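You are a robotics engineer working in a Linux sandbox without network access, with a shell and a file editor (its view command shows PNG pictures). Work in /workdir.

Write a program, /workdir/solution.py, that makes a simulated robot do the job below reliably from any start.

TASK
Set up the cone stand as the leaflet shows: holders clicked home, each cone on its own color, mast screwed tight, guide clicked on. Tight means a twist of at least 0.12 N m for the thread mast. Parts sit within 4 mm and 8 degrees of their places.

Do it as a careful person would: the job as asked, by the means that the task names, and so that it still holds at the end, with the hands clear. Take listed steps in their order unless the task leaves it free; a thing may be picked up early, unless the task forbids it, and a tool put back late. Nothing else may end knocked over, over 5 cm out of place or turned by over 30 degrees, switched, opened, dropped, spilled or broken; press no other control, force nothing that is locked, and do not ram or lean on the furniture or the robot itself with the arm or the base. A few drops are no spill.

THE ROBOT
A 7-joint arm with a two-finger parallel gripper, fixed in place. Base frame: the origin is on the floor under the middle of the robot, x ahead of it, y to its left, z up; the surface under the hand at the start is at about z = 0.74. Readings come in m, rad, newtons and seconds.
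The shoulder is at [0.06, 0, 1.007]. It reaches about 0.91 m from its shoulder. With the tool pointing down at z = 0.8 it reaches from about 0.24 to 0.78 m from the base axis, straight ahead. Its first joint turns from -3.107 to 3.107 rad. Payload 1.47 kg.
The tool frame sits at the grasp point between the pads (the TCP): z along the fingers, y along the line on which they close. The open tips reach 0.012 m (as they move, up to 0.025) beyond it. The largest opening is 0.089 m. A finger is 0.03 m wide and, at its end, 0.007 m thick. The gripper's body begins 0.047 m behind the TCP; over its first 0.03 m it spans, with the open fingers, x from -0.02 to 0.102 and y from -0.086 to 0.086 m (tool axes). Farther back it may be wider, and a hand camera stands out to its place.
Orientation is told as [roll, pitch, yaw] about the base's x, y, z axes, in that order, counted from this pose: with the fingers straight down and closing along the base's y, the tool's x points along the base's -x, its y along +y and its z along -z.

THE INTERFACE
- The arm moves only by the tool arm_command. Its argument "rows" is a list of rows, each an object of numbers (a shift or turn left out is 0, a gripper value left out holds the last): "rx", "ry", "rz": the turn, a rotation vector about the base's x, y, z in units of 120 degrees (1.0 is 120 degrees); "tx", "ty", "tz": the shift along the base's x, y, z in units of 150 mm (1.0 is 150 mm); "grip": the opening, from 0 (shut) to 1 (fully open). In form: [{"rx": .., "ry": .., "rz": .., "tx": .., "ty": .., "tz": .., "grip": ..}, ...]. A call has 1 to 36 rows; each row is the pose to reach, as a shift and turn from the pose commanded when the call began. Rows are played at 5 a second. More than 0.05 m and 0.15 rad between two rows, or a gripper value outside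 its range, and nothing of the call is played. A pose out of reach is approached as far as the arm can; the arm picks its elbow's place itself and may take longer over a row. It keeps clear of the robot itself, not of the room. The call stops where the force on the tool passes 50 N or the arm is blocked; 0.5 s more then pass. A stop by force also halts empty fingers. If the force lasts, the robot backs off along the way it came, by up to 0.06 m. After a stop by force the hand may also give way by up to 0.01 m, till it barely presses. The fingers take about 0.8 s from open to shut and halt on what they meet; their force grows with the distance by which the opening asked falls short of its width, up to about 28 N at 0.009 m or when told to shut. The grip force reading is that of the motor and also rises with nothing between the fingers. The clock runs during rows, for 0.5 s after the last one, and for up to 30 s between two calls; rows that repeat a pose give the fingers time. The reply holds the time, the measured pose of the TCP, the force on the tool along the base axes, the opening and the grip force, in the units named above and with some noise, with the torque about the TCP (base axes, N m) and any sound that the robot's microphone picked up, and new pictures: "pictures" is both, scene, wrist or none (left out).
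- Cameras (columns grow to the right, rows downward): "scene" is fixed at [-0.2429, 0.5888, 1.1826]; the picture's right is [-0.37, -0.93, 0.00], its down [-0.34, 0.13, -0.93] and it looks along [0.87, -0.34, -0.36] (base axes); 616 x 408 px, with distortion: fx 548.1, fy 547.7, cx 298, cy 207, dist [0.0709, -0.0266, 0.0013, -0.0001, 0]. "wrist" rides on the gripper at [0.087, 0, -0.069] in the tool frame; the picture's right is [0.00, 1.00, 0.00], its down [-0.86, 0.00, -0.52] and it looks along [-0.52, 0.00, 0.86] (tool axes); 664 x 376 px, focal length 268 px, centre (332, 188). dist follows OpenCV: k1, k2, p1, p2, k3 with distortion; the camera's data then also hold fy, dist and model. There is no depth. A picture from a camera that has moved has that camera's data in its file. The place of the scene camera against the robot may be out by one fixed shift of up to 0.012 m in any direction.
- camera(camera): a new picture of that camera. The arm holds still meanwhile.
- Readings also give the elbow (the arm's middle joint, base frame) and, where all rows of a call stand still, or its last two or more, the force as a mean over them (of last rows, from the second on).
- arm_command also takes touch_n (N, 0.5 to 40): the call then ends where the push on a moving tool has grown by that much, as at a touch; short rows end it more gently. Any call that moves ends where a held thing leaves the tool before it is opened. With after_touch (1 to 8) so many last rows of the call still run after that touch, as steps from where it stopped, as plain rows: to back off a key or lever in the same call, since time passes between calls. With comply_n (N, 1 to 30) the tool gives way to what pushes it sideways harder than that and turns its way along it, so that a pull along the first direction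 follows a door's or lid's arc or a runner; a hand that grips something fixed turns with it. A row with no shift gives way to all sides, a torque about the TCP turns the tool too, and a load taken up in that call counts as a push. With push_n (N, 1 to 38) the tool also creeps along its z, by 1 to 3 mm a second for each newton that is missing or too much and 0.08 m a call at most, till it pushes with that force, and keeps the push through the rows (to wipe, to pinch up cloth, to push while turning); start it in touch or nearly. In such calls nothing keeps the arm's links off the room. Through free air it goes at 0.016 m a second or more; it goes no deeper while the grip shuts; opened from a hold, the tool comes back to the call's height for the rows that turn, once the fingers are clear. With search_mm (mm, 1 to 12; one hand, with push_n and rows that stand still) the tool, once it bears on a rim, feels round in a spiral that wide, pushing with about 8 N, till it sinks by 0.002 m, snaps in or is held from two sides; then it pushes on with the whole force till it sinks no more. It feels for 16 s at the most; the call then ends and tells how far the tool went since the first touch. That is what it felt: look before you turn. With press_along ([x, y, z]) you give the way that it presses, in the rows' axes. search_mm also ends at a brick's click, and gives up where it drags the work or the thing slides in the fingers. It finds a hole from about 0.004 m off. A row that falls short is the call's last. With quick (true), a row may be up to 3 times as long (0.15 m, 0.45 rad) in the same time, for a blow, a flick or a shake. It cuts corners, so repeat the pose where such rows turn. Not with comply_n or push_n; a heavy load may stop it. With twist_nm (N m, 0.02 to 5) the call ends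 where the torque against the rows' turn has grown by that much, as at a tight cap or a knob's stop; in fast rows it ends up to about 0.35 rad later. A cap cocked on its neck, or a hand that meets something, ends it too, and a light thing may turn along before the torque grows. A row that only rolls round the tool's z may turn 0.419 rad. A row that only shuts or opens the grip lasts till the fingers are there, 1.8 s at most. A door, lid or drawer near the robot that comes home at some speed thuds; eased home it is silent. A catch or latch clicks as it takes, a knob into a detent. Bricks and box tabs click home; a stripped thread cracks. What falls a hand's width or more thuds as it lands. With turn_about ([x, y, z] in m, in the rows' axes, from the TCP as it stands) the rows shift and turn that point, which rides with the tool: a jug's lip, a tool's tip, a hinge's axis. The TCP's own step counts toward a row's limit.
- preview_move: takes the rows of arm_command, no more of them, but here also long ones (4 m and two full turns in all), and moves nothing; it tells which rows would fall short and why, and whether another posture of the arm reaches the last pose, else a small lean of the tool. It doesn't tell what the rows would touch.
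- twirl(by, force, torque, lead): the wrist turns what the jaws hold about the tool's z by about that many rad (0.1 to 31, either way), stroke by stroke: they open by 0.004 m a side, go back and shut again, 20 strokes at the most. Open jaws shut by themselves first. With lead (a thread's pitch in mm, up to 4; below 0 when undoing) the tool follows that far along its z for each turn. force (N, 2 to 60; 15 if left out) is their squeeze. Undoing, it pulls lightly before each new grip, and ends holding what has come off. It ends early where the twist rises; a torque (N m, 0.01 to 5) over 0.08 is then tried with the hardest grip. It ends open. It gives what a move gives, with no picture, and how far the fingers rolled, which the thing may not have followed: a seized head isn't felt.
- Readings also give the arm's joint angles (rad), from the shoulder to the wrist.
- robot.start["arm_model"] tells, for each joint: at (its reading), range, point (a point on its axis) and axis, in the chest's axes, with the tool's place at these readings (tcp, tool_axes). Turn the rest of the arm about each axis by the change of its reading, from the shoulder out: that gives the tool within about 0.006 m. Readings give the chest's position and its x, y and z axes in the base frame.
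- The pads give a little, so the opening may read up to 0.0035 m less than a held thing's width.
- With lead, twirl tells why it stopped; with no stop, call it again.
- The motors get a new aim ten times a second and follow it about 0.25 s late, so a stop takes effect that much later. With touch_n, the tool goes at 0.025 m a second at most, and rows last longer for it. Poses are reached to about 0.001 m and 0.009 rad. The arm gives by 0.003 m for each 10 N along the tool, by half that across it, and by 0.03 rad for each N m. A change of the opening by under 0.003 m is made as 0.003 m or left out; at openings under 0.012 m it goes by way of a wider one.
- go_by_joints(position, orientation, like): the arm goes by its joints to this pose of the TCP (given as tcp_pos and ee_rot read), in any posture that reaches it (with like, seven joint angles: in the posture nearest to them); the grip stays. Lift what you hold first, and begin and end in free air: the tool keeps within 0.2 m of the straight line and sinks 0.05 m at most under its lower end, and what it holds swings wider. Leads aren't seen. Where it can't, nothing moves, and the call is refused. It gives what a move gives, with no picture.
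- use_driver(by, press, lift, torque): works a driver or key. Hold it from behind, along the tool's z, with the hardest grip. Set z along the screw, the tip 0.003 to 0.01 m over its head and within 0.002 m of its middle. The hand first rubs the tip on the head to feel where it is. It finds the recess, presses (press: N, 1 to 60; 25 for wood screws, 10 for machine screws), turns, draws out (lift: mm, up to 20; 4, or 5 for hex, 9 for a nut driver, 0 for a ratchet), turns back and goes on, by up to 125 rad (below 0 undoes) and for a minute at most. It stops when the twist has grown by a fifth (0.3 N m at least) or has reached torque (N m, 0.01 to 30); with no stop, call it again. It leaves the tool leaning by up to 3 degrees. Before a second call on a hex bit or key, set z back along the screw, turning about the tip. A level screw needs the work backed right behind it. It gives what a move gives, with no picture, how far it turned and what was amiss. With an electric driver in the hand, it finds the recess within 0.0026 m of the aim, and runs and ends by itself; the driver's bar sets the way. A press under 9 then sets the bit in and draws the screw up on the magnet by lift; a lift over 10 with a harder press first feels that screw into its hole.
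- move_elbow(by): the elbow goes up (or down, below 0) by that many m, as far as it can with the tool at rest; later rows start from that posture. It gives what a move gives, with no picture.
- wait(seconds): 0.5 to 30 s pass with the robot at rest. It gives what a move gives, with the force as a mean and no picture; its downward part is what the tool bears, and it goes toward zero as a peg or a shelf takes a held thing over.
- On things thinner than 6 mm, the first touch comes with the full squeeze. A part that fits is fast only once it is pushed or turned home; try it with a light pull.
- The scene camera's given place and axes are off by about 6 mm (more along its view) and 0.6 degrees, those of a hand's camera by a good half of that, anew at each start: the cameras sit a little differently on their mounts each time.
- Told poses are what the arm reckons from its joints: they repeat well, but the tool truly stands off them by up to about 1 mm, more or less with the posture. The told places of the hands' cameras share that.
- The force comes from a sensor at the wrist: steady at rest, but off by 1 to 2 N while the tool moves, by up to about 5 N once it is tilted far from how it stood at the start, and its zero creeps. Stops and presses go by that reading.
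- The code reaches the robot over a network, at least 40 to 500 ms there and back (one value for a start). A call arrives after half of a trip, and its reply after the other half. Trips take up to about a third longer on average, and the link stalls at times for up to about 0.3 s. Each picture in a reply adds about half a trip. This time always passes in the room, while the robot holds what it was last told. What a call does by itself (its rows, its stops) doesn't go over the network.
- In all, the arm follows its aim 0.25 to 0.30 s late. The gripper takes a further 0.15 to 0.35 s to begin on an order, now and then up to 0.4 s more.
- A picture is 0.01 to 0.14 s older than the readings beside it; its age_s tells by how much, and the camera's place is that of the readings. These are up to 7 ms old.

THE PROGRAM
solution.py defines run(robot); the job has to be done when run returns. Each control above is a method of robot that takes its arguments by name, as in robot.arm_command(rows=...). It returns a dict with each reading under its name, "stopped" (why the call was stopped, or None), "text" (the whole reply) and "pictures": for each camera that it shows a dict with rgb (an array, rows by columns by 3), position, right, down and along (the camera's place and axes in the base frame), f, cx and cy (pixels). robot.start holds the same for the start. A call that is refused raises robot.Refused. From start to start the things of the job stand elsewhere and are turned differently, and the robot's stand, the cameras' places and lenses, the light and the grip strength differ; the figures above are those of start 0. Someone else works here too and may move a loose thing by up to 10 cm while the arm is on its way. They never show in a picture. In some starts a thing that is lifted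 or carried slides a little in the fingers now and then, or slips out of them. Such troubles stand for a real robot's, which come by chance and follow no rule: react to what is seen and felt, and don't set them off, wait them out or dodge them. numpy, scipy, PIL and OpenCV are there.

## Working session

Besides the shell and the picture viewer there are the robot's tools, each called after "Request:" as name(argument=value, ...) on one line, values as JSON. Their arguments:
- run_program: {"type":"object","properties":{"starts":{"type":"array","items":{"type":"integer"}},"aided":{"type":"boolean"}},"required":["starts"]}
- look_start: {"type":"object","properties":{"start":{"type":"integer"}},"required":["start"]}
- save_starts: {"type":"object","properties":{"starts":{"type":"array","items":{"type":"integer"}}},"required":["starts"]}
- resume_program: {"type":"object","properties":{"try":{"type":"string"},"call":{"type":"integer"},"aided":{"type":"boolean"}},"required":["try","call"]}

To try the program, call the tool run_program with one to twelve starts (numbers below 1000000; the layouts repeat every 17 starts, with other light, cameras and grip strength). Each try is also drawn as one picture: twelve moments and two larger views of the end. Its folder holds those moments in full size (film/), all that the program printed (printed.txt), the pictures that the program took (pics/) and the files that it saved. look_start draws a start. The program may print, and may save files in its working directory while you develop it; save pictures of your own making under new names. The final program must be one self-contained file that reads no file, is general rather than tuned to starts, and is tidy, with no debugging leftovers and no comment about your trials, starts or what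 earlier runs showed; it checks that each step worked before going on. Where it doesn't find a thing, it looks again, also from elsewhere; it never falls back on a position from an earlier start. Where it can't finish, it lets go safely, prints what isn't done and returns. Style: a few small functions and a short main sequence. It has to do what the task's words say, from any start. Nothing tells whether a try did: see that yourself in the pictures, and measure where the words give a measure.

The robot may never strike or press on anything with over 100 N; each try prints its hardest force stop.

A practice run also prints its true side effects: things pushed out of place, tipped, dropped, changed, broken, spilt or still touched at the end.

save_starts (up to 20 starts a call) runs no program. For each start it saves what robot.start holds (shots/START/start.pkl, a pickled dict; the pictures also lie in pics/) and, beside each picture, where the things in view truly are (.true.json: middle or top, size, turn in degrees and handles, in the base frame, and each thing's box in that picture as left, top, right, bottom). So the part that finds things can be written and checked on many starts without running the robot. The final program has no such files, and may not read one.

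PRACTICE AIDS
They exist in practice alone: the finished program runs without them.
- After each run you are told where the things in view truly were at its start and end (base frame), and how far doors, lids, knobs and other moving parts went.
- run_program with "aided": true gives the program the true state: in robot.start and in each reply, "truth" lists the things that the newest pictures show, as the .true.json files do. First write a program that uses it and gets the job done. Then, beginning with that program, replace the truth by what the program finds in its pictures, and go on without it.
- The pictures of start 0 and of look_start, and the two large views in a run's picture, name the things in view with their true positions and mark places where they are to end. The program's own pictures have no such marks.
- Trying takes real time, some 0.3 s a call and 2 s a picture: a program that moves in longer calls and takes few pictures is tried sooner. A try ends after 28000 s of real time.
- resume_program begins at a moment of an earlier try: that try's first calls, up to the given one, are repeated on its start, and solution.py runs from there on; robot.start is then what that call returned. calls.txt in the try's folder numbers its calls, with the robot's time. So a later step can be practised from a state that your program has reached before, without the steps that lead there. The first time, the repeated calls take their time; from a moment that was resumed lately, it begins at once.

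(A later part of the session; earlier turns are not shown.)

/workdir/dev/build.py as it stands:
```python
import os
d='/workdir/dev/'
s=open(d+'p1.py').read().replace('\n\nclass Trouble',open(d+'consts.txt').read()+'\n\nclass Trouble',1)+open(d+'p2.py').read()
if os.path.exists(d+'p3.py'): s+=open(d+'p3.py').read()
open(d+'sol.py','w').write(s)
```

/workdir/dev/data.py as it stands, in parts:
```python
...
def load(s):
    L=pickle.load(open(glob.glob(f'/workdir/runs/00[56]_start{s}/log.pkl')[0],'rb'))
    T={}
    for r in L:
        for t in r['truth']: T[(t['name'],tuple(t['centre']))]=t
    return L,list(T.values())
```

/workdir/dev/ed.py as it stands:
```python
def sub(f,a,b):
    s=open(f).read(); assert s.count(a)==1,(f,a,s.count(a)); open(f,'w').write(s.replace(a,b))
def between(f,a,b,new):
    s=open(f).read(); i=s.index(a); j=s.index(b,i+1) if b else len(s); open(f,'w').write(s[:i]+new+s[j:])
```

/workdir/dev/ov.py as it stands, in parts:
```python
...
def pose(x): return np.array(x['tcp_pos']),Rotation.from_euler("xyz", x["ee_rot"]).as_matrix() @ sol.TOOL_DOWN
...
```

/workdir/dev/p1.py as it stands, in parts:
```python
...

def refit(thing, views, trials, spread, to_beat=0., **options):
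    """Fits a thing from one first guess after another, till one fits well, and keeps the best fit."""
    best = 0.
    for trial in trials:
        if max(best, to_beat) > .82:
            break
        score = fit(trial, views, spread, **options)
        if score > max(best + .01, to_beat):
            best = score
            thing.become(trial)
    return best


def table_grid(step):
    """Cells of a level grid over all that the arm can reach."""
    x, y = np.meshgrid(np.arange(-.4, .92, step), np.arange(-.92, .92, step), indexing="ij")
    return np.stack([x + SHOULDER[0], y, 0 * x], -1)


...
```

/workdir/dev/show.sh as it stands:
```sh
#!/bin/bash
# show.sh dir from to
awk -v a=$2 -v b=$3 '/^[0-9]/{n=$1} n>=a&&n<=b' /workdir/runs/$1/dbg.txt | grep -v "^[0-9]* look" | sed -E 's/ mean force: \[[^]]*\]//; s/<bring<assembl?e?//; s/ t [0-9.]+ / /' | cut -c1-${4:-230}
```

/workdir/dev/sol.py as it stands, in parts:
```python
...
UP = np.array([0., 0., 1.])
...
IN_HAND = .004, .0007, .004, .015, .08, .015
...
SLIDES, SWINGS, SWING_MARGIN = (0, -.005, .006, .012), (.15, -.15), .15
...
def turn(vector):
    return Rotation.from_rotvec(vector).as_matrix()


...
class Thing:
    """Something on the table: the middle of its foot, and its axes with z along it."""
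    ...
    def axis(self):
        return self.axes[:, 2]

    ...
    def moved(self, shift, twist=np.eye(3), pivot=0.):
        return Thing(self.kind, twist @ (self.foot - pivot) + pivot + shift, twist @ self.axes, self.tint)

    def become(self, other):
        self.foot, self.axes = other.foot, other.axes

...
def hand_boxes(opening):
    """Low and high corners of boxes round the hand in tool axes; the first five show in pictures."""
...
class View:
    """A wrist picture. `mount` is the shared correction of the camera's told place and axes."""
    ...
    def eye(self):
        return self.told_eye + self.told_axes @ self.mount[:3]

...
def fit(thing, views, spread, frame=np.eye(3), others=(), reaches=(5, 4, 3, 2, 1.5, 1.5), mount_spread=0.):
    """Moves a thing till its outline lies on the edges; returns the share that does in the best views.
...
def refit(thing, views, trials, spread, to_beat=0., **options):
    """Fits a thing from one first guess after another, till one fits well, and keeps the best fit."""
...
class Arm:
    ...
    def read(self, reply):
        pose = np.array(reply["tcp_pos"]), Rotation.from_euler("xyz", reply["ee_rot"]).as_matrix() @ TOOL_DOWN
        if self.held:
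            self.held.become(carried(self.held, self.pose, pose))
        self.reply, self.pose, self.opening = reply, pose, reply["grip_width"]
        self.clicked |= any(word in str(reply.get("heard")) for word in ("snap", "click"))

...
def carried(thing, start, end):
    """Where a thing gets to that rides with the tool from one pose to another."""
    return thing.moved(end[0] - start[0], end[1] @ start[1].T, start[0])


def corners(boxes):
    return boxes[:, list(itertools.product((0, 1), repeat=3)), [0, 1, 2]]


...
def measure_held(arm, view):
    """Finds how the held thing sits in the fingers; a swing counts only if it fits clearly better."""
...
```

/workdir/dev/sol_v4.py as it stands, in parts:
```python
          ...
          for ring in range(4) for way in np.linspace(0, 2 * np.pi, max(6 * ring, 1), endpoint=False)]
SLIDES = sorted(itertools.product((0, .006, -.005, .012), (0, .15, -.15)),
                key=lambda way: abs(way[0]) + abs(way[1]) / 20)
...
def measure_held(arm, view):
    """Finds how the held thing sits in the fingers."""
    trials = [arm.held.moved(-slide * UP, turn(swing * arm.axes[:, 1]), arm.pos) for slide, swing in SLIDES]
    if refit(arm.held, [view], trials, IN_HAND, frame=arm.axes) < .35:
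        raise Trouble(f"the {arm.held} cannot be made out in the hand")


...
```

```bash
cd /workdir/dev; cp sol.py ../solution.py
cat > t24.py <<'EOF'
import pickle,glob,cv2,sys,numpy as np,collections
from sol import *
np.set_printoptions(precision=1,suppress=True,linewidth=200)
def cases():
    for d in sorted(glob.glob('/workdir/runs/050_start*')):
        with open(d+'/held.pkl','rb') as f:
            while 1:
                try: c=pickle.load(f)
                except EOFError: break
                p=dict(c['pic']); p['rgb']=cv2.imdecode(p['rgb'],1); pos,A=c['pose']
                yield d[-3:],c,View(p,c['mount'].copy(),pos+corners(hand_boxes(c['opening'])[:5])@A.T)
if __name__=='__main__':
    S=collections.defaultdict(list)
    for d,c,v in cases():
        k,foot,axes,tint=c['prior']; held=Thing(k,foot,axes,tint); pos,A=c['pose']; R=[]
        for slide in SLIDES:
            for swing in (0,)+SWINGS:
                t=held.moved(-slide*UP,turn(swing*A[:,1]),pos); q=fit(t,[v],IN_HAND,frame=A)
                R.append((q,slide,swing,(t.foot-foot)*1e3,np.degrees(np.arccos(min(1,t.axis@held.axis)))))
        plain=R[0]; slid=max((r for r in R if r[2]==0),key=lambda r:r[0]); sw=max((r for r in R if r[2]),key=lambda r:r[0])
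        post=(c['post'][0]-foot)*1e3; pt=np.degrees(np.arccos(min(1,c['post'][1][:,2]@held.axis)))
        S[k].append((plain[0],slid[0]-plain[0],sw[0]-slid[0]))
        if np.linalg.norm(post)>3 or pt>3 or sw[0]>slid[0]+.02 and np.linalg.norm(sw[3]-slid[3])>2 or plain[0]<.5:
            print(d,c['n'],k,'lean %.0f'%np.degrees(np.arccos(-A[2,2])),'plain %.2f'%plain[0],plain[3],'%.0f'%plain[4],'| slid %.2f'%slid[0],slid[3],'%.0f'%slid[4],'| swung %.2f'%sw[0],sw[3],'%.0f'%sw[4],'| took',post,'%.0f'%pt)
    np.set_printoptions(precision=2)
    for k,a in S.items(): print(k,len(a),'min',np.min(a,0),'median',np.median(a,0),'max',np.max(a,0))
EOF
python3 t24.py
```

```text
700 463 guide lean 0 plain 0.60 [ 0.4  0.1 -0.3] 2 | slid 0.76 [-0.3  1.  -4.8] 0 | swung 0.57 [ 2.9 -0.4 -1.6] 6 | took [-0.3  1.  -4.8] 0
705 426 mast lean 12 plain 0.80 [ 0.6  0.4 -0.3] 0 | slid 0.80 [ 0.6  0.4 -0.3] 0 | swung 0.85 [-1.1 -0.3  0.8] 1 | took [ 0.6  0.4 -0.3] 0
705 438 mast lean 12 plain 0.78 [ 0.7  0.1 -0.5] 0 | slid 0.78 [ 0.7  0.1 -0.5] 0 | swung 0.82 [-0.8 -0.6  0.8] 1 | took [ 0.7  0.1 -0.5] 0
705 441 mast lean 12 plain 0.83 [-0.8  0.1  0.6] 0 | slid 0.83 [-0.8  0.1  0.6] 0 | swung 0.86 [-2.8 -0.8  1.5] 2 | took [-0.8  0.1  0.6] 0
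705 444 mast lean 12 plain 0.78 [-0.8 -0.5  0.4] 1 | slid 0.78 [-0.8 -0.5  0.4] 1 | swung 0.86 [-2.1 -1.1  1.9] 1 | took [-0.8 -0.5  0.4] 1
706 135 holder lean 1 plain 0.32 [-2.  -1.4 -0.7] 2 | slid 0.37 [2.6 2.9 8.4] 2 | swung 0.64 [-2.7 -1.7  1.5] 2 | took [-0.3  0.5  2.4] 1
706 471 guide lean 1 plain 0.49 [ 0.2 -0.1 -0.3] 1 | slid 0.51 [-1.1 -0.8  4.4] 1 | swung 0.72 [-4.  -1.1  0.5] 4 | took [-4.  -1.1  0.5] 4
707 549 cone lean 0 plain 0.69 [ 1.6  0.6 -1. ] 2 | slid 0.71 [-0.1 -0.4 -4.9] 1 | swung 0.42 [ -6.8  -2.1 -11.3] 6 | took [-0.1 -0.4 -4.9] 1
707 643 cone lean 0 plain 0.47 [-0.1 -0.3 -1.4] 1 | slid 0.87 [ 0.4 -0.1 -6.4] 0 | swung 0.40 [ 6.2  5.5 -1. ] 9 | took [ 0.4 -0.1 -6.4] 0
708 203 holder lean 0 plain 0.43 [-2.3 -3.5 -1.3] 6 | slid 0.96 [-0.   0.4  3.6] 0 | swung 0.98 [-0.   0.4  3.6] 0 | took [-0.   0.4  3.6] 0
710 139 holder lean 12 plain 0.32 [-2.3 -2.4  0.6] 5 | slid 0.91 [-0.9 -1.6  3.9] 1 | swung 0.58 [-0.2 -1.   7.2] 6 | took [-0.9 -1.6  3.9] 1
710 464 cone lean 24 plain 0.62 [ 1.3  0.7 -1.8] 1 | slid 0.85 [ 1.   0.5 -4.6] 0 | swung 0.57 [-8.8 -5.  -1.7] 8 | took [ 1.   0.5 -4.6] 0
holder 101 min [ 0.32  0.   -0.36] median [0.94 0.   0.  ] max [1.   0.59 0.27]
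cone 96 min [ 0.47  0.   -0.53] median [ 0.88  0.   -0.45] max [ 0.94  0.4  -0.17]
mast 40 min [ 0.67  0.   -0.37] median [ 0.8   0.   -0.02] max [0.93 0.   0.08]
guide 31 min [ 0.49  0.   -0.44] median [ 0.86  0.   -0.31] max [0.9  0.16 0.21]
```

```bash
cd /workdir/dev; ./show.sh 050_start706 132 142 200
cat > t25.py <<'EOF'
import sys,types,time,collections,numpy as np,sol,sol_v4
from t24 import cases
from sol import *
np.set_printoptions(precision=1,suppress=True,linewidth=200)
rng=np.random.default_rng(0)
def v4(arm,v):
    trials=[arm.held.moved(-s*UP,turn(w*arm.axes[:,1]),arm.pos) for s,w in sol_v4.SLIDES]; return refit(arm.held,[v],trials,IN_HAND,frame=arm.axes)
def new(slides,swings,margin,sub):
    def f(arm,v):
        slid=[arm.held.moved(-s*UP) for s in slides]
        swung=[t.moved(0.,turn(w*arm.axes[:,1]),arm.pos) for t in slid[:sub] for w in swings]
        q=refit(arm.held,[v],slid,IN_HAND,frame=arm.axes)
        return max(q,refit(arm.held,[v],swung,IN_HAND,q+margin,frame=arm.axes))
    return f
F=(0,.003,-.003,.006,-.006,.009,.012)
M={'v4':v4,'v5':new((0,-.005,.006,.012),(.15,-.15),.15,4),'fine':new(F,(.15,-.15),.15,7),'fine2':new(F,(.07,-.07,.15,-.15),.15,7),'fine2 .12':new(F,(.07,-.07,.15,-.15),.12,7)}
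E=collections.defaultdict(list); T=collections.Counter()
for d,c,v in cases():
    k,_,_,tint=c['prior']; pos,A=c['pose']; true=Thing(k,*c['post'],tint)
    if fit(true,[v],IN_HAND,frame=A)<.72 or (k in('holder','cone') and rng.random()<.5): continue
    for mode in 'none','slide','swing':
        s=0 if mode=='none' else rng.uniform(-.005,.011) if mode=='slide' else rng.uniform(-.002,.005); w=rng.uniform(-.17,.17)*(mode=='swing')
        prior=true.moved(0.,turn(w*A[:,1]),pos).moved(s*UP+rng.normal(0,.0004,3))
        for name,f in M.items():
            arm=types.SimpleNamespace(held=prior.moved(0.),axes=A,pos=pos); t=time.process_time(); f(arm,v); T[name]+=time.process_time()-t
            e=(arm.held.foot-true.foot)*1e3; E[k,mode,name].append((np.linalg.norm(e[:2]),abs(e[2])))
for k in 'holder','cone','mast','guide':
    for mode in 'none','slide','swing':
        print(k,mode,len(E[k,mode,'v4']),*[f"| {n}: xy>3 {(np.array(E[k,mode,n])[:,0]>3).sum()} z>3 {(np.array(E[k,mode,n])[:,1]>3).sum()} max {np.max(E[k,mode,n],0)}" for n in M])
print(T)
EOF
python3 t25.py
```

```text
132 move<lift<take 6  [0.5925, 0.3446, 0.8175] F [0.2, 0.2, -0.3] w 0.0304 27.6 q357 [ 0.6 -0.5  0.6]
134 travel 15  [0.4067, 0.31, 0.8431] F [-0.3, 0.0, -0.2] w 0.0304 27.9 q357 [ 0.9 -0.3  0.3]
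    fit measure_held holder [0.4096 0.3131 0.8239] d [2.6 2.9 8.4] turn 2.3 tilt 2.2 q 0.37
    fit measure_held holder [0.4067 0.3107 0.8178] d [-2.9 -2.4 -6. ] turn 2.6 tilt 0.6 q 0.99
    fit measure_base base [0.4131 0.3837 0.7569] d [-0.1  0.2  0. ] turn 0.0 tilt 0.0 q 0.97
136 move<line_up<insert 4  [0.407, 0.31, 0.8214] F [-0.2, 0.2, 0.0] w 0.0304 28.2 q357 [ 0.9 -0.4  0.3]
    fit measure_held holder [0.4072 0.3106 0.796 ] d [ 0.1 -0.2 -0.2] turn 0.4 tilt 0.9 q 0.99
    fit measure_held holder [0.4072 0.3106 0.796 ] d [0. 0. 0.] turn 0.0 tilt 0.9 q 0.00
    fit measure_base base [0.4133 0.3836 0.7569] d [ 0.2 -0.1  0. ] turn 0.0 tilt 0.0 q 0.96
138 move<line_up<insert 3  [0.4077, 0.3105, 0.8216] F [-0.1, 0.1, -0.2] w 0.0304 28.4 q357 [ 0.9 -0.4  0.3]
    fit measure_held holder [0.4077 0.311  0.7962] d [0.3 0.1 0.1] turn 0.1 tilt 0.1 q 0.96
    fit measure_held holder [0.4077 0.311  0.7962] d [0. 0. 0.] turn 0.0 tilt 0.1 q 0.00
    fit measure_base base [0.4134 0.3838 0.7569] d [0.  0.1 0. ] turn 0.0 tilt 0.0 q 0.96
140 feel<insert 32 {'touch_n': 10} [0.4072, 0.3099, 0.8034] F [-1.2, -1.3, 3.9] w 0.0304 27.8 q357 [ 0.8 -0.4  0.3] stopped in row 18: TOUCH
141 press 2  [0.4074, 0.3095, 0.8029] F [-1.5, -1.5, 5.2] w 0.0304 27.5 q357 [ 0.8 -0.4  0.3]
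142 press 2  [0.4074, 0.3095, 0.8027] F [-2.2, -2.2, 7.5] w 0.0304 28.2 q357 [ 0.8 -0.4  0.3]
holder none 51 | v4: xy>3 0 z>3 0 max [0.1 0.1] | v5: xy>3 0 z>3 0 max [0.1 0.1] | fine: xy>3 0 z>3 0 max [0.1 0.1] | fine2: xy>3 0 z>3 0 max [0.1 0.1] | fine2 .12: xy>3 0 z>3 0 max [0.1 0.1]
holder slide 51 | v4: xy>3 0 z>3 0 max [3.  2.4] | v5: xy>3 3 z>3 2 max [5.1 6.9] | fine: xy>3 0 z>3 0 max [0.2 0.1] | fine2: xy>3 0 z>3 0 max [0.2 0.1] | fine2 .12: xy>3 0 z>3 0 max [0.2 0.1]
holder swing 51 | v4: xy>3 4 z>3 3 max [8.6 5.5] | v5: xy>3 7 z>3 5 max [4.6 5.5] | fine: xy>3 2 z>3 0 max [4.3 2.7] | fine2: xy>3 2 z>3 0 max [4.3 2.7] | fine2 .12: xy>3 2 z>3 0 max [4.3 2.7]
cone none 44 | v4: xy>3 0 z>3 0 max [0.  0.1] | v5: xy>3 0 z>3 0 max [0.  0.1] | fine: xy>3 0 z>3 0 max [0.  0.1] | fine2: xy>3 0 z>3 0 max [0.  0.1] | fine2 .12: xy>3 0 z>3 0 max [0.  0.1]
cone slide 44 | v4: xy>3 0 z>3 0 max [1.2 2.3] | v5: xy>3 0 z>3 0 max [1.2 2.3] | fine: xy>3 0 z>3 0 max [0.  0.1] | fine2: xy>3 0 z>3 0 max [0.  0.1] | fine2 .12: xy>3 0 z>3 0 max [0.  0.1]
cone swing 44 | v4: xy>3 1 z>3 1 max [3.  3.2] | v5: xy>3 3 z>3 3 max [6.  8.5] | fine: xy>3 2 z>3 0 max [3.2 2.4] | fine2: xy>3 0 z>3 0 max [2.6 2.1] | fine2 .12: xy>3 0 z>3 0 max [2.6 1.5]
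mast none 34 | v4: xy>3 0 z>3 0 max [1.7 1.2] | v5: xy>3 0 z>3 0 max [0.8 0.5] | fine: xy>3 0 z>3 0 max [1.3 1.1] | fine2: xy>3 0 z>3 0 max [1.3 1.1] | fine2 .12: xy>3 0 z>3 0 max [1.3 1.1]
mast slide 34 | v4: xy>3 0 z>3 6 max [ 3. 10.] | v5: xy>3 0 z>3 8 max [ 3.  14.9] | fine: xy>3 0 z>3 5 max [ 2.7 14.3] | fine2: xy>3 0 z>3 5 max [ 2.7 14.3] | fine2 .12: xy>3 0 z>3 5 max [ 2.7 14.3]
mast swing 34 | v4: xy>3 2 z>3 3 max [5.2 7.7] | v5: xy>3 12 z>3 4 max [13.5  8.5] | fine: xy>3 12 z>3 2 max [17.2  5.5] | fine2: xy>3 11 z>3 1 max [17.2  3.2] | fine2 .12: xy>3 10 z>3 1 max [17.2  3.2]
guide none 30 | v4: xy>3 0 z>3 0 max [0.3 0.1] | v5: xy>3 0 z>3 0 max [0.3 0.1] | fine: xy>3 0 z>3 0 max [0.3 0.3] | fine2: xy>3 0 z>3 0 max [0.3 0.3] | fine2 .12: xy>3 0 z>3 0 max [0.3 0.3]
guide slide 30 | v4: xy>3 0 z>3 0 max [0.4 2.3] | v5: xy>3 0 z>3 0 max [0.4 2.3] | fine: xy>3 0 z>3 0 max [0.3 0.4] | fine2: xy>3 0 z>3 0 max [0.3 0.4] | fine2 .12: xy>3 0 z>3 0 max [0.3 0.4]
guide swing 30 | v4: xy>3 0 z>3 0 max [1.2 3. ] | v5: xy>3 1 z>3 2 max [4.5 7.4] | fine: xy>3 0 z>3 0 max [0.6 1.4] | fine2: xy>3 0 z>3 0 max [0.6 1.4] | fine2 .12: xy>3 0 z>3 0 max [0.6 1.4]
Counter({'v4': 11.847733296000058, 'fine2 .12': 10.062839884999939, 'fine2': 9.676849899000052, 'fine': 8.974891036999976, 'v5': 8.183815258999964})
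```

```bash
cd /workdir/dev
cat > t26.py <<'EOF'
import sys,types,time,collections,numpy as np,sol,sol_v4,io,contextlib
from t24 import cases
from sol import *
np.set_printoptions(precision=1,suppress=True,linewidth=200)
rng=np.random.default_rng(1)
def make(slides,swings,stiff,good=.82):
    G=sorted(itertools.product(slides,swings),key=lambda w:abs(w[0])+abs(w[1])/10)
    def f(arm,v):
        trials=[arm.held.moved(-s*UP,turn(w*arm.axes[:,1]),arm.pos) for s,w in G]; best=0; axis=arm.held.axis.copy()
        for t in trials:
            q=fit(t,[v],IN_HAND,frame=arm.axes)-stiff*(1-t.axis@axis)
            if q>best+.01: best=q; arm.held.become(t)
            if best>good: break
        return best
    return f
def v4(arm,v):
    trials=[arm.held.moved(-s*UP,turn(w*arm.axes[:,1]),arm.pos) for s,w in sol_v4.SLIDES]; return refit(arm.held,[v],trials,IN_HAND,frame=arm.axes)
F=(0,.003,-.003,.006,-.006,.009,.012); W=(0,.07,-.07,.15,-.15)
M={'v4':v4,'s0':make(F,W,0),'s5':make(F,W,5),'s8':make(F,W,8),'s12':make(F,W,12)}
with contextlib.redirect_stdout(io.StringIO()): import t23
np.set_printoptions(precision=1,suppress=True,linewidth=200)
C=[]
x=t23.v(453,.0219); h=Thing('mast',x.pose[0]+.012*x.pose[1][:,2]-.133*UP,np.eye(3),'dark'); y=t23.v(455,.0219)
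for vv,hh in (x,h),(y,carried(h,x.pose,y.pose)):
    for rep in range(10): C.append(('mast605',hh,vv,vv.pose))
for d,c,v in cases():
    k,_,_,tint=c['prior']; true=Thing(k,*c['post'],tint)
    if fit(true,[v],IN_HAND,frame=c['pose'][1])<.66 or (k in('holder','cone') and rng.random()<.6): continue
    C+=[(k,true,v,c['pose'])]*(1+(k=='mast'))
E=collections.defaultdict(list); T=collections.Counter()
for k,true,v,(pos,A) in C:
    for mode in 'none','slide','swing':
        s=0 if mode=='none' else rng.uniform(-.005,.008) if mode=='slide' else rng.uniform(-.002,.005); w=rng.uniform(-.17,.17)*(mode=='swing')
        prior=true.moved(0.,turn(w*A[:,1]),pos).moved(s*UP+rng.normal(0,.0004,3))
        for name,f in M.items():
            arm=types.SimpleNamespace(held=prior.moved(0.),axes=A,pos=pos); t=time.process_time(); f(arm,v); T[name]+=time.process_time()-t
            e=(arm.held.foot-true.foot)*1e3; E[k,mode,name].append((np.linalg.norm(e[:2]),abs(e[2])))
for k in 'holder','cone','mast','mast605','guide':
    for mode in 'none','slide','swing':
        print(k,mode,len(E[k,mode,'v4']),*[f"| {n}: {(np.array(E[k,mode,n])[:,0]>3.5).sum()} {(np.array(E[k,mode,n])[:,1]>3).sum()} {np.max(E[k,mode,n],0)}" for n in M])
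print(T)
EOF
python3 t26.py
```

```text
Traceback (most recent call last):
  File "/workdir/dev/t26.py", line 20, in <module>
    with contextlib.redirect_stdout(io.StringIO()): import t23
                                                    ^^^^^^^^^^
  File "/workdir/dev/t23.py", line 16, in <module>
    for slide,swing in SLIDES:
        ^^^^^^^^^^^
TypeError: cannot unpack non-iterable int object
```

```bash
cd /workdir/dev; sed -i 's/for slide,swing in SLIDES:/for slide,swing in [(0,0)]:/' t23.py; python3 t26.py
```

```text
holder none 46 | v4: 0 0 [0.2 0.1] | s0: 0 0 [0.2 0.1] | s5: 0 0 [0.2 0.1] | s8: 0 0 [0.2 0.1] | s12: 0 0 [0.2 0.1]
holder slide 46 | v4: 0 0 [2.3 1.6] | s0: 0 0 [0.2 0.5] | s5: 0 0 [0.2 0.5] | s8: 0 0 [0.2 0.5] | s12: 0 0 [0.2 0.5]
holder swing 46 | v4: 5 4 [10.2  4.1] | s0: 0 0 [0.1 0.2] | s5: 0 0 [0.1 0.2] | s8: 0 0 [0.1 0.2] | s12: 0 0 [0.1 0.2]
cone none 35 | v4: 0 0 [0.  0.1] | s0: 0 0 [0.  0.1] | s5: 0 0 [0.  0.1] | s8: 0 0 [0.  0.1] | s12: 0 0 [0.  0.1]
cone slide 35 | v4: 0 0 [1.5 2.3] | s0: 0 0 [0.1 0.1] | s5: 0 0 [0.1 0.1] | s8: 0 0 [0.1 0.1] | s12: 0 0 [0.1 0.1]
cone swing 35 | v4: 0 1 [3.1 3.3] | s0: 0 0 [0.2 0.2] | s5: 0 0 [0.2 0.1] | s8: 0 0 [0.2 0.1] | s12: 0 0 [0.2 0.1]
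mast none 78 | v4: 3 1 [5.4 3.7] | s0: 3 4 [7.1 4.4] | s5: 2 3 [4.2 4.4] | s8: 2 3 [4.2 4.4] | s12: 2 3 [4.2 4.4]
mast slide 78 | v4: 3 6 [6.7 8.8] | s0: 1 8 [4.4 7.1] | s5: 1 8 [4.4 7.1] | s8: 1 8 [4.4 7.1] | s12: 0 8 [3.4 7.1]
mast swing 78 | v4: 5 12 [41.1 14.1] | s0: 3 5 [41.   9.3] | s5: 2 4 [41.  15.7] | s8: 5 6 [41.   7.8] | s12: 8 10 [41.   7.8]
mast605 none 20 | v4: 1 4 [26.   7.2] | s0: 1 8 [28.7  5.3] | s5: 0 7 [2.9 5.3] | s8: 0 7 [2.9 5.3] | s12: 0 6 [2.9 4.5]
mast605 slide 20 | v4: 1 5 [28.7  4.9] | s0: 3 6 [28.7  5.4] | s5: 0 6 [2.9 5.4] | s8: 0 6 [2.9 5.4] | s12: 0 6 [2.9 5.4]
mast605 swing 20 | v4: 5 8 [30.3  6. ] | s0: 11 6 [30.6  6.1] | s5: 9 8 [30.6  6.1] | s8: 9 8 [30.6  8.1] | s12: 9 8 [30.6  8.1]
guide none 31 | v4: 0 0 [0.3 0.1] | s0: 0 0 [0.5 1.3] | s5: 0 0 [0.5 1.3] | s8: 0 0 [0.5 1.3] | s12: 0 0 [0.5 1.3]
guide slide 31 | v4: 0 0 [1.2 1.8] | s0: 0 0 [0.5 1.2] | s5: 0 0 [0.5 1.2] | s8: 0 0 [0.5 1.2] | s12: 0 0 [0.5 1.2]
guide swing 31 | v4: 0 0 [1.4 2. ] | s0: 0 0 [0.6 1.2] | s5: 0 0 [0.6 1.2] | s8: 0 0 [0.6 1.2] | s12: 0 0 [0.6 1.2]
Counter({'s12': 41.06182925000002, 's8': 39.94787111999979, 's5': 38.42857687199975, 's0': 36.43062690600018, 'v4': 17.00203357300016})
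```

```bash
cd /workdir/dev
python3 - <<'EOF'
s=open('t26.py').read()
s=s.replace("axis=arm.held.axis.copy()","foot=arm.held.foot.copy()").replace("stiff*(1-t.axis@axis)","stiff*np.linalg.norm(t.foot-foot)")
s=s.replace("'s0':make(F,W,0),'s5':make(F,W,5),'s8':make(F,W,8),'s12':make(F,W,12)","'l4':make(F,W,4),'l6':make(F,W,6),'l8':make(F,W,8),'l11':make(F,W,11)")
open('t27.py','w').write(s)
EOF
python3 t27.py
```

```text
holder none 46 | v4: 0 0 [0.2 0.1] | l4: 0 0 [0.2 0.1] | l6: 0 0 [0.2 0.1] | l8: 0 0 [0.2 0.1] | l11: 0 0 [0.2 0.1]
holder slide 46 | v4: 0 0 [2.3 1.6] | l4: 0 0 [0.2 0.5] | l6: 0 0 [0.2 0.5] | l8: 0 0 [0.2 0.5] | l11: 0 0 [0.2 0.5]
holder swing 46 | v4: 5 4 [10.2  4.1] | l4: 0 0 [0.1 0.2] | l6: 0 0 [0.1 0.2] | l8: 0 0 [0.1 0.2] | l11: 0 0 [0.1 0.2]
cone none 35 | v4: 0 0 [0.  0.1] | l4: 0 0 [0.  0.1] | l6: 0 0 [0.  0.1] | l8: 0 0 [0.  0.1] | l11: 0 0 [0.  0.1]
cone slide 35 | v4: 0 0 [1.5 2.3] | l4: 0 0 [0.1 0.1] | l6: 0 0 [0.1 0.1] | l8: 0 0 [0.1 0.1] | l11: 0 0 [0.1 0.1]
cone swing 35 | v4: 0 1 [3.1 3.3] | l4: 0 0 [0.2 0.1] | l6: 0 0 [0.2 0.1] | l8: 0 0 [0.2 0.1] | l11: 0 0 [0.2 0.1]
mast none 78 | v4: 3 1 [5.4 3.7] | l4: 1 3 [4.1 4.4] | l6: 0 2 [1.8 3.2] | l8: 0 2 [1.8 3.2] | l11: 0 2 [1.8 3.2]
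mast slide 78 | v4: 3 6 [6.7 8.8] | l4: 0 7 [3.4 7.1] | l6: 0 7 [3.4 7.1] | l8: 0 4 [3.4 7.1] | l11: 0 4 [3.4 8. ]
mast swing 78 | v4: 5 12 [41.1 14.1] | l4: 3 3 [41.   6.9] | l6: 4 4 [41.   7.8] | l8: 4 4 [41.   7.8] | l11: 7 6 [29.4  7.8]
mast605 none 20 | v4: 1 4 [26.   7.2] | l4: 0 3 [2.9 3.7] | l6: 0 2 [2.9 3.7] | l8: 0 1 [2.9 3.1] | l11: 0 0 [2.9 2.7]
mast605 slide 20 | v4: 1 5 [28.7  4.9] | l4: 0 5 [2.9 5.4] | l6: 0 4 [2.9 5.4] | l8: 0 3 [2.9 3.4] | l11: 0 2 [3.  3.4]
mast605 swing 20 | v4: 5 8 [30.3  6. ] | l4: 8 6 [30.6  6.1] | l6: 8 5 [30.6  6.1] | l8: 8 5 [30.6  6.1] | l11: 7 4 [30.6  4.8]
guide none 31 | v4: 0 0 [0.3 0.1] | l4: 0 0 [0.5 1.3] | l6: 0 0 [0.5 1.3] | l8: 0 0 [0.5 1.3] | l11: 0 0 [0.5 1.3]
guide slide 31 | v4: 0 0 [1.2 1.8] | l4: 0 0 [0.5 1.2] | l6: 0 0 [0.5 1.2] | l8: 0 0 [0.5 1.2] | l11: 0 0 [0.5 1.2]
guide swing 31 | v4: 0 0 [1.4 2. ] | l4: 0 0 [0.6 1.2] | l6: 0 0 [0.6 1.2] | l8: 0 0 [0.6 1.2] | l11: 0 0 [0.6 1.2]
Counter({'l11': 50.257272925999956, 'l8': 46.379480063999836, 'l6': 44.05255906699984, 'l4': 41.547250097999886, 'v4': 17.164407039000032})
```

```bash
cd /workdir/dev; cp p1.py.bak8 p1.py; cp p3.py.bak8 p3.py; cp consts.txt.bak8 consts.txt
cat > e14.py <<'EOF'
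from ed import *
between('p1.py','def refit(','def table_grid(','''def refit(thing, views, trials, spread, doubt=0., **options):
    """Fits a thing from one first guess after another, till one fits well, and keeps the best fit.

    `doubt` is what a fit's score loses for each metre between it and the expected place."""
    best, expected = 0., thing.foot
    for trial in trials:
        score = fit(trial, views, spread, **options) - doubt * np.linalg.norm(trial.foot - expected)
        if score > best + .01:
            best = score
            thing.become(trial)
        if best > .82:
            break
    return best


''')
sub('p3.py','IN_HAND, frame=arm.axes) < .35','IN_HAND, doubt=8, frame=arm.axes) < .35')
between('consts.txt','SLIDES = ','PECKS = ','''SLIDES = sorted(itertools.product((0, .003, -.003, .006, -.006, .009, .012), (0, .07, -.07, .15, -.15)),
                key=lambda way: abs(way[0]) + abs(way[1]) / 10)
''')
EOF
python3 e14.py; python3 build.py; diff sol.py sol_v4.py; grep -n "def become" -A4 sol.py; grep -n "def moved" -A4 sol.py; awk 'length>120' sol.py | wc -l; python3 -m pyflakes sol.py 2>&1 | head
cat > t28.py <<'EOF'
import types,io,contextlib,numpy as np
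from sol import *
with contextlib.redirect_stdout(io.StringIO()): import t23
x=t23.v(453,.0219); h=Thing('mast',x.pose[0]+.012*x.pose[1][:,2]-.133*UP,np.eye(3),'dark'); y=t23.v(455,.0219)
for v,t in (x,h),(y,carried(h,x.pose,y.pose)):
    arm=types.SimpleNamespace(held=t.moved(0.),axes=v.pose[1],pos=v.pose[0]); measure_held(arm,v); print((arm.held.foot-t.foot)*1e3)
EOF
python3 t28.py; cp sol.py sol_v5.py; cp sol.py ../solution.py
```

```text
77,78c77,78
< SLIDES = sorted(itertools.product((0, .003, -.003, .006, -.006, .009, .012), (0, .07, -.07, .15, -.15)),
<                 key=lambda way: abs(way[0]) + abs(way[1]) / 10)
---
> SLIDES = sorted(itertools.product((0, .006, -.005, .012), (0, .15, -.15)),
>                 key=lambda way: abs(way[0]) + abs(way[1]) / 20)
391,395c391,393
< def refit(thing, views, trials, spread, doubt=0., **options):
<     """Fits a thing from one first guess after another, till one fits well, and keeps the best fit.
< 
<     `doubt` is what a fit's score loses for each metre between it and the expected place."""
<     best, expected = 0., thing.foot
---
> def refit(thing, views, trials, spread, **options):
>     """Fits a thing from one first guess after another, till one fits well, and keeps the best fit."""
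>     best = 0.
397c395
<         score = fit(trial, views, spread, **options) - doubt * np.linalg.norm(trial.foot - expected)
---
>         score = fit(trial, views, spread, **options)
1183c1181
<     if refit(arm.held, [view], trials, IN_HAND, doubt=8, frame=arm.axes) < .35:
---
>     if refit(arm.held, [view], trials, IN_HAND, frame=arm.axes) < .35:
225:    def become(self, other):
226-        self.foot, self.axes = other.foot, other.axes
227-
228-    def outline(self, eye):
229-        points, ways, shows = self.shape.outline(((eye - self.foot) @ self.axes)[None])
222:    def moved(self, shift, twist=np.eye(3), pivot=0.):
223-        return Thing(self.kind, twist @ (self.foot - pivot) + pivot + shift, twist @ self.axes, self.tint)
224-
225-    def become(self, other):
226-        self.foot, self.axes = other.foot, other.axes
0
python3.13: No module named pyflakes
[ 0.5983 -0.1693 -1.5023]
[ 2.3378  0.7636 -2.4874]
```

Request:
run_program(starts=[800,801,802,803,804,805,806,807,808,809,810,811])

```text
start 800: the program ran to its end; ended at 1007 s after 475 calls; force stops 0; side effects: none; picture: runs/051_start800/film.png
truly, at the start (base frame, m): cone stand base middle [0.53, 0.233, 0.765], turned -45.0 degrees; yellow serger cone middle [0.368, 0.183, 0.787], turned -171.0 degrees; green serger cone middle [0.626, 0.041, 0.787], turned 143.0 degrees; red serger cone middle [0.419, 0.379, 0.787], turned -50.0 degrees; blue serger cone middle [0.349, 0.322, 0.787], turned -151.0 degrees; thread mast middle [0.77, 0.054, 0.835], turned -160.0 degrees; thread guide middle [0.751, 0.209, 0.754], turned -142.0 degrees; cone holder middle [0.653, 0.335, 0.755], turned 39.0 degrees; cone holder middle [0.57, 0.478, 0.755], turned 107.0 degrees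; cone holder middle [0.41, 0.529, 0.755], turned -168.0 degrees; cone holder middle [0.44, 0.112, 0.755], turned -63.0 degrees
truly, at the end (base frame, m): cone stand base middle [0.53, 0.234, 0.765], turned -45.0 degrees; yellow serger cone middle [0.457, 0.234, 0.804], turned -173.0 degrees; green serger cone middle [0.53, 0.306, 0.804], turned 174.0 degrees; red serger cone middle [0.604, 0.234, 0.804], turned -65.0 degrees; blue serger cone middle [0.53, 0.16, 0.804], turned 177.0 degrees; thread mast middle [0.53, 0.234, 0.847], turned -124.0 degrees; thread guide middle [0.53, 0.234, 0.936], turned -105.0 degrees
The cone stand is set up.

start 801: the program ran to its end; ended at 1119 s after 498 calls; force stops 0; side effects: none; picture: runs/051_start801/film.png
truly, at the start (base frame, m): cone stand base middle [0.424, 0.269, 0.765], turned -45.0 degrees; yellow serger cone middle [0.505, 0.086, 0.787], turned 84.0 degrees; green serger cone middle [0.626, -0.04, 0.787], turned -82.0 degrees; red serger cone middle [0.158, 0.418, 0.787], turned -164.0 degrees; blue serger cone middle [0.383, 0.471, 0.787], turned -128.0 degrees; thread mast middle [0.588, 0.185, 0.835], turned -102.0 degrees; thread guide middle [0.644, 0.302, 0.754], turned 138.0 degrees; cone holder middle [0.224, 0.337, 0.755], turned -115.0 degrees; cone holder middle [0.397, 0.095, 0.755], turned 102.0 degrees; cone holder middle [0.242, 0.214, 0.755], turned -111.0 degrees; cone holder middle [0.767, 0.079, 0.755], turned 104.0 degrees; mast block middle [0.588, 0.185, 0.76], turned -12.0 degrees; leaflet middle [0.745, 0.46, 0.873], turned -43.0 degrees
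truly, at the end (base frame, m): cone stand base middle [0.424, 0.269, 0.765], turned -45.0 degrees; yellow serger cone middle [0.351, 0.269, 0.804], turned 115.0 degrees; green serger cone middle [0.424, 0.342, 0.804], turned -36.0 degrees; red serger cone middle [0.498, 0.269, 0.804], turned 147.0 degrees; blue serger cone middle [0.425, 0.195, 0.804], turned -159.0 degrees; thread mast middle [0.424, 0.269, 0.847], turned -84.0 degrees; thread guide middle [0.424, 0.269, 0.936], turned 139.0 degrees
The cone stand is set up.

start 802: the program ran to its end; ended at 1193 s after 526 calls; force stops 0; side effects: none; picture: runs/051_start802/film.png
truly, at the start (base frame, m): cone stand base middle [0.477, 0.14, 0.765], turned -46.0 degrees; yellow serger cone middle [0.675, -0.035, 0.787], turned -55.0 degrees; green serger cone middle [0.591, -0.072, 0.787], turned 111.0 degrees; red serger cone middle [0.337, 0.439, 0.787], turned -70.0 degrees; blue serger cone middle [0.384, 0.352, 0.787], turned 109.0 degrees; thread mast middle [0.848, 0.061, 0.835], turned -106.0 degrees; thread guide middle [0.737, 0.116, 0.754], turned -142.0 degrees; cone holder middle [0.553, 0.283, 0.755], turned 34.0 degrees; cone holder middle [0.279, 0.269, 0.755], turned -140.0 degrees; cone holder middle [0.675, 0.222, 0.755], turned 88.0 degrees; cone holder middle [0.766, -0.006, 0.755], turned -125.0 degrees
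truly, at the end (base frame, m): cone stand base middle [0.476, 0.14, 0.765], turned -46.0 degrees; yellow serger cone middle [0.402, 0.141, 0.804], turned -28.0 degrees; green serger cone middle [0.477, 0.214, 0.804], turned 155.0 degrees; red serger cone middle [0.55, 0.139, 0.804], turned -122.0 degrees; blue serger cone middle [0.475, 0.067, 0.804], turned 80.0 degrees; thread mast middle [0.476, 0.14, 0.847], turned -91.0 degrees; thread guide middle [0.476, 0.14, 0.936], turned -166.0 degrees
Looking again: the red cone is not where it was.
Looking again: the yellow cone is no longer in the hand.
The cone stand is set up.

start 803: the program ran to its end; ended at 947 s after 466 calls; force stops 0; side effects: none; picture: runs/051_start803/film.png
truly, at the start (base frame, m): cone stand base middle [0.422, 0.264, 0.765], turned -60.0 degrees; yellow serger cone middle [0.606, 0.184, 0.787], turned -116.0 degrees; green serger cone middle [0.581, 0.039, 0.787], turned -152.0 degrees; red serger cone middle [0.581, 0.406, 0.787], turned 153.0 degrees; blue serger cone middle [0.305, 0.486, 0.787], turned 161.0 degrees; thread mast middle [0.723, 0.119, 0.835], turned -138.0 degrees; thread guide middle [0.68, 0.294, 0.754], turned 94.0 degrees; cone holder middle [0.53, 0.122, 0.755], turned -61.0 degrees; cone holder middle [0.478, 0.44, 0.755], turned 124.0 degrees; cone holder middle [0.47, 0.532, 0.755], turned 165.0 degrees; cone holder middle [0.621, -0.063, 0.755], turned 3.0 degrees
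truly, at the end (base frame, m): cone stand base middle [0.422, 0.263, 0.765], turned -60.0 degrees; yellow serger cone middle [0.351, 0.283, 0.804], turned -85.0 degrees; green serger cone middle [0.441, 0.335, 0.804], turned -108.0 degrees; red serger cone middle [0.493, 0.244, 0.804], turned 138.0 degrees; blue serger cone middle [0.403, 0.193, 0.804], turned 132.0 degrees; thread mast middle [0.422, 0.263, 0.847], turned -118.0 degrees; thread guide middle [0.422, 0.263, 0.936], turned 122.0 degrees
The cone stand is set up.

start 804: the program ran to its end; ended at 1123 s after 472 calls; force stops 0; side effects: none; picture: runs/051_start804/film.png
truly, at the start (base frame, m): cone stand base middle [0.495, 0.198, 0.765], turned -45.0 degrees; yellow serger cone middle [0.533, 0.386, 0.787], turned 140.0 degrees; green serger cone middle [0.555, -0.002, 0.787], turned 142.0 degrees; red serger cone middle [0.28, 0.353, 0.787], turned 24.0 degrees; blue serger cone middle [0.455, 0.357, 0.787], turned 41.0 degrees; thread mast middle [0.755, 0.051, 0.835], turned -164.0 degrees; thread guide middle [0.694, 0.267, 0.754], turned -138.0 degrees; cone holder middle [0.404, 0.098, 0.755], turned -33.0 degrees; cone holder middle [0.342, 0.274, 0.755], turned 73.0 degrees; cone holder middle [0.457, 0.046, 0.755], turned 83.0 degrees; cone holder middle [0.649, 0.082, 0.755], turned -126.0 degrees
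truly, at the end (base frame, m): cone stand base middle [0.495, 0.198, 0.765], turned -45.0 degrees; yellow serger cone middle [0.421, 0.199, 0.804], turned 125.0 degrees; green serger cone middle [0.496, 0.272, 0.804], turned 173.0 degrees; red serger cone middle [0.569, 0.198, 0.804], turned -20.0 degrees; blue serger cone middle [0.495, 0.125, 0.804], turned 11.0 degrees; thread mast middle [0.495, 0.198, 0.847], turned -131.0 degrees; thread guide middle [0.495, 0.198, 0.936], turned -160.0 degrees
The cone stand is set up.

start 805: the program ran to its end; ended at 1097 s after 485 calls; force stops 0; side effects: none; picture: runs/051_start805/film.png
truly, at the start (base frame, m): cone stand base middle [0.619, 0.322, 0.765], turned -43.0 degrees; yellow serger cone middle [0.448, 0.265, 0.787], turned -12.0 degrees; green serger cone middle [0.518, 0.195, 0.787], turned -2.0 degrees; red serger cone middle [0.638, 0.53, 0.787], turned 60.0 degrees; blue serger cone middle [0.403, 0.423, 0.787], turned 140.0 degrees; thread mast middle [0.816, 0.266, 0.835], turned -167.0 degrees; thread guide middle [0.699, 0.112, 0.754], turned 163.0 degrees; cone holder middle [0.295, 0.434, 0.755], turned 166.0 degrees; cone holder middle [0.511, 0.432, 0.755], turned 42.0 degrees; cone holder middle [0.431, 0.518, 0.755], turned -113.0 degrees; cone holder middle [0.735, 0.002, 0.755], turned 114.0 degrees
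truly, at the end (base frame, m): cone stand base middle [0.62, 0.322, 0.765], turned -43.0 degrees; yellow serger cone middle [0.547, 0.32, 0.804], turned -10.0 degrees; green serger cone middle [0.618, 0.395, 0.804], turned -1.0 degrees; red serger cone middle [0.693, 0.325, 0.804], turned 47.0 degrees; blue serger cone middle [0.622, 0.249, 0.804], turned 127.0 degrees; thread mast middle [0.62, 0.322, 0.847], turned -148.0 degrees; thread guide middle [0.62, 0.322, 0.936], turned -159.0 degrees
The cone stand is set up.

start 806: the program ran to its end; ended at 1001 s after 475 calls; force stops 0; side effects: none; picture: runs/051_start806/film.png
truly, at the start (base frame, m): cone stand base middle [0.462, 0.365, 0.765], turned 135.0 degrees; yellow serger cone middle [0.795, 0.22, 0.787], turned 27.0 degrees; green serger cone middle [0.545, 0.206, 0.787], turned 1.0 degrees; red serger cone middle [0.26, 0.55, 0.787], turned -172.0 degrees; blue serger cone middle [0.321, 0.488, 0.787], turned 122.0 degrees; thread mast middle [0.678, 0.191, 0.835], turned -138.0 degrees; thread guide middle [0.616, 0.107, 0.754], turned -125.0 degrees; cone holder middle [0.417, 0.586, 0.755], turned -86.0 degrees; cone holder middle [0.175, 0.521, 0.755], turned 63.0 degrees; cone holder middle [0.373, 0.215, 0.755], turned 116.0 degrees; cone holder middle [0.619, 0.411, 0.755], turned -74.0 degrees; thumb nut middle [0.665, -0.028, 0.747], turned -135.0 degrees; mast block middle [0.678, 0.191, 0.76], turned -48.0 degrees; satin ribbon roll middle [0.735, 0.043, 0.752], turned -135.0 degrees; white reel flange middle [0.742, -0.078, 0.751], turned -135.0 degrees
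truly, at the end (base frame, m): cone stand base middle [0.462, 0.365, 0.765], turned 135.0 degrees; yellow serger cone middle [0.536, 0.366, 0.804], turned 26.0 degrees; green serger cone middle [0.463, 0.292, 0.804], turned 2.0 degrees; red serger cone middle [0.388, 0.365, 0.804], turned 157.0 degrees; blue serger cone middle [0.462, 0.44, 0.804], turned 92.0 degrees; thread mast middle [0.462, 0.365, 0.847], turned -100.0 degrees; thread guide middle [0.462, 0.365, 0.936], turned -110.0 degrees
The cone stand is set up.

start 807: the program ran to its end; ended at 1111 s after 530 calls; force stops 0; side effects: none; picture: runs/051_start807/film.png
truly, at the start (base frame, m): cone stand base middle [0.516, 0.245, 0.765], turned -139.0 degrees; yellow serger cone middle [0.671, 0.056, 0.787], turned -68.0 degrees; green serger cone middle [0.607, -0.01, 0.787], turned 3.0 degrees; red serger cone middle [0.386, 0.382, 0.787], turned 39.0 degrees; blue serger cone middle [0.423, 0.512, 0.787], turned 75.0 degrees; thread mast middle [0.796, 0.06, 0.835], turned -138.0 degrees; thread guide middle [0.74, 0.177, 0.754], turned -143.0 degrees; cone holder middle [0.468, 0.427, 0.755], turned 136.0 degrees; cone holder middle [0.304, 0.321, 0.755], turned -164.0 degrees; cone holder middle [0.391, 0.162, 0.755], turned -134.0 degrees; cone holder middle [0.605, 0.128, 0.755], turned 151.0 degrees; mast block middle [0.796, 0.06, 0.76], turned -48.0 degrees; leaflet middle [0.858, 0.38, 0.873], turned -57.0 degrees
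truly, at the end (base frame, m): cone stand base middle [0.516, 0.245, 0.765], turned -139.0 degrees; yellow serger cone middle [0.521, 0.318, 0.804], turned -57.0 degrees; green serger cone middle [0.589, 0.239, 0.804], turned 29.0 degrees; red serger cone middle [0.51, 0.171, 0.804], turned 20.0 degrees; blue serger cone middle [0.443, 0.25, 0.804], turned 61.0 degrees; thread mast middle [0.516, 0.245, 0.847], turned -108.0 degrees; thread guide middle [0.516, 0.245, 0.936], turned -139.0 degrees
Looking again: the holder is no longer in the hand.
The cone stand is set up.

start 808: the program ran to its end; ended at 1077 s after 547 calls; force stops 0; side effects: none; picture: runs/051_start808/film.png
truly, at the start (base frame, m): cone stand base middle [0.413, 0.383, 0.765], turned -140.0 degrees; yellow serger cone middle [0.373, 0.186, 0.787], turned -60.0 degrees; green serger cone middle [0.743, 0.106, 0.787], turned 167.0 degrees; red serger cone middle [0.337, 0.566, 0.787], turned -21.0 degrees; blue serger cone middle [0.202, 0.489, 0.787], turned -45.0 degrees; thread mast middle [0.703, 0.245, 0.835], turned -122.0 degrees; thread guide middle [0.589, 0.181, 0.754], turned -86.0 degrees; cone holder middle [0.24, 0.35, 0.755], turned 101.0 degrees; cone holder middle [0.463, 0.551, 0.755], turned -72.0 degrees; cone holder middle [0.58, 0.446, 0.755], turned -93.0 degrees; cone holder middle [0.675, 0.05, 0.755], turned 65.0 degrees; thumb nut middle [0.7, -0.064, 0.747], turned -135.0 degrees; satin ribbon roll middle [0.771, 0.007, 0.752], turned -135.0 degrees; white reel flange middle [0.778, -0.113, 0.751], turned -135.0 degrees
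truly, at the end (base frame, m): cone stand base middle [0.413, 0.383, 0.765], turned -140.0 degrees; yellow serger cone middle [0.419, 0.457, 0.804], turned -35.0 degrees; green serger cone middle [0.487, 0.378, 0.804], turned -167.0 degrees; red serger cone middle [0.406, 0.31, 0.804], turned -41.0 degrees; blue serger cone middle [0.341, 0.389, 0.804], turned -65.0 degrees; thread mast middle [0.413, 0.383, 0.847], turned -95.0 degrees; thread guide middle [0.413, 0.383, 0.936], turned -22.0 degrees
The cone stand is set up.

start 809: the program ran to its end; ended at 1195 s after 514 calls; force stops 0; side effects: none; picture: runs/051_start809/film.png
truly, at the start (base frame, m): cone stand base middle [0.596, 0.294, 0.765], turned 138.0 degrees; yellow serger cone middle [0.645, 0.112, 0.787], turned -19.0 degrees; green serger cone middle [0.811, 0.215, 0.787], turned -133.0 degrees; red serger cone middle [0.467, 0.444, 0.787], turned 75.0 degrees; blue serger cone middle [0.53, 0.137, 0.787], turned -105.0 degrees; thread mast middle [0.849, 0.115, 0.835], turned -148.0 degrees; thread guide middle [0.754, -0.01, 0.754], turned 38.0 degrees; cone holder middle [0.358, 0.27, 0.755], turned 128.0 degrees; cone holder middle [0.511, 0.539, 0.755], turned 111.0 degrees; cone holder middle [0.411, 0.496, 0.755], turned 51.0 degrees; cone holder middle [0.607, 0.019, 0.755], turned -130.0 degrees; thumb nut middle [0.806, -0.099, 0.747], turned -135.0 degrees
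truly, at the end (base frame, m): cone stand base middle [0.596, 0.294, 0.765], turned 138.0 degrees; yellow serger cone middle [0.67, 0.299, 0.804], turned -15.0 degrees; green serger cone middle [0.601, 0.221, 0.804], turned -115.0 degrees; red serger cone middle [0.523, 0.29, 0.804], turned 62.0 degrees; blue serger cone middle [0.593, 0.368, 0.804], turned -86.0 degrees; thread mast middle [0.596, 0.294, 0.847], turned -131.0 degrees; thread guide middle [0.596, 0.294, 0.936], turned 75.0 degrees
The cone stand is set up.

start 810: the program ran to its end; ended at 1187 s after 501 calls; force stops 0; side effects: none; picture: runs/051_start810/film.png
truly, at the start (base frame, m): cone stand base middle [0.344, 0.343, 0.765], turned -49.0 degrees; yellow serger cone middle [0.425, 0.191, 0.787], turned -133.0 degrees; green serger cone middle [0.748, 0.3, 0.787], turned 114.0 degrees; red serger cone middle [0.172, 0.552, 0.787], turned 99.0 degrees; blue serger cone middle [0.521, 0.407, 0.787], turned 142.0 degrees; thread mast middle [0.578, 0.161, 0.835], turned -112.0 degrees; thread guide middle [0.589, 0.338, 0.754], turned -136.0 degrees; cone holder middle [0.208, 0.265, 0.755], turned -150.0 degrees; cone holder middle [0.329, 0.616, 0.755], turned -35.0 degrees; cone holder middle [0.252, 0.501, 0.755], turned 135.0 degrees; cone holder middle [0.358, 0.152, 0.755], turned 3.0 degrees; thumb nut middle [0.594, -0.028, 0.747], turned -135.0 degrees; mast block middle [0.578, 0.161, 0.76], turned -22.0 degrees; satin ribbon roll middle [0.665, 0.043, 0.752], turned -135.0 degrees; white reel flange middle [0.672, -0.078, 0.751], turned -135.0 degrees; blue reel flange middle [0.785, 0.036, 0.748], turned -135.0 degrees
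truly, at the end (base frame, m): cone stand base middle [0.344, 0.343, 0.765], turned -48.0 degrees; yellow serger cone middle [0.271, 0.347, 0.804], turned -105.0 degrees; green serger cone middle [0.349, 0.416, 0.804], turned 140.0 degrees; red serger cone middle [0.418, 0.339, 0.804], turned 65.0 degrees; blue serger cone middle [0.339, 0.269, 0.804], turned 139.0 degrees; thread mast middle [0.344, 0.343, 0.847], turned -67.0 degrees; thread guide middle [0.344, 0.343, 0.936], turned -108.0 degrees
Looking again: the holder is not where it was.
The cone stand is set up.

start 811: the program ran to its end; ended at 1545 s after 680 calls; force stops 0; side effects: none; picture: runs/051_start811/film.png
truly, at the start (base frame, m): cone stand base middle [0.505, 0.239, 0.765], turned -45.0 degrees; yellow serger cone middle [0.637, 0.131, 0.787], turned 110.0 degrees; green serger cone middle [0.749, 0.034, 0.787], turned -146.0 degrees; red serger cone middle [0.508, 0.499, 0.787], turned 145.0 degrees; blue serger cone middle [0.395, 0.533, 0.787], turned 101.0 degrees; thread mast middle [0.851, 0.128, 0.835], turned -110.0 degrees; thread guide middle [0.763, 0.234, 0.754], turned -131.0 degrees; cone holder middle [0.377, 0.158, 0.755], turned -161.0 degrees; cone holder middle [0.347, 0.437, 0.755], turned 78.0 degrees; cone holder middle [0.443, 0.376, 0.755], turned -159.0 degrees; cone holder middle [0.669, 0.302, 0.755], turned 18.0 degrees
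truly, at the end (base frame, m): cone stand base middle [0.505, 0.239, 0.765], turned -45.0 degrees; yellow serger cone middle [0.432, 0.24, 0.804], turned 126.0 degrees; green serger cone middle [0.506, 0.313, 0.804], turned -118.0 degrees; red serger cone middle [0.579, 0.239, 0.804], turned 130.0 degrees; blue serger cone middle [0.506, 0.165, 0.804], turned 66.0 degrees; thread mast middle [0.505, 0.239, 0.847], turned -96.0 degrees; thread guide middle [0.505, 0.239, 0.936], turned -112.0 degrees
Looking again: the holder is no longer in the hand.
Looking again: the holder is no longer in the hand.
Looking again: the guide is no longer in the hand.
The cone stand is set up.
```

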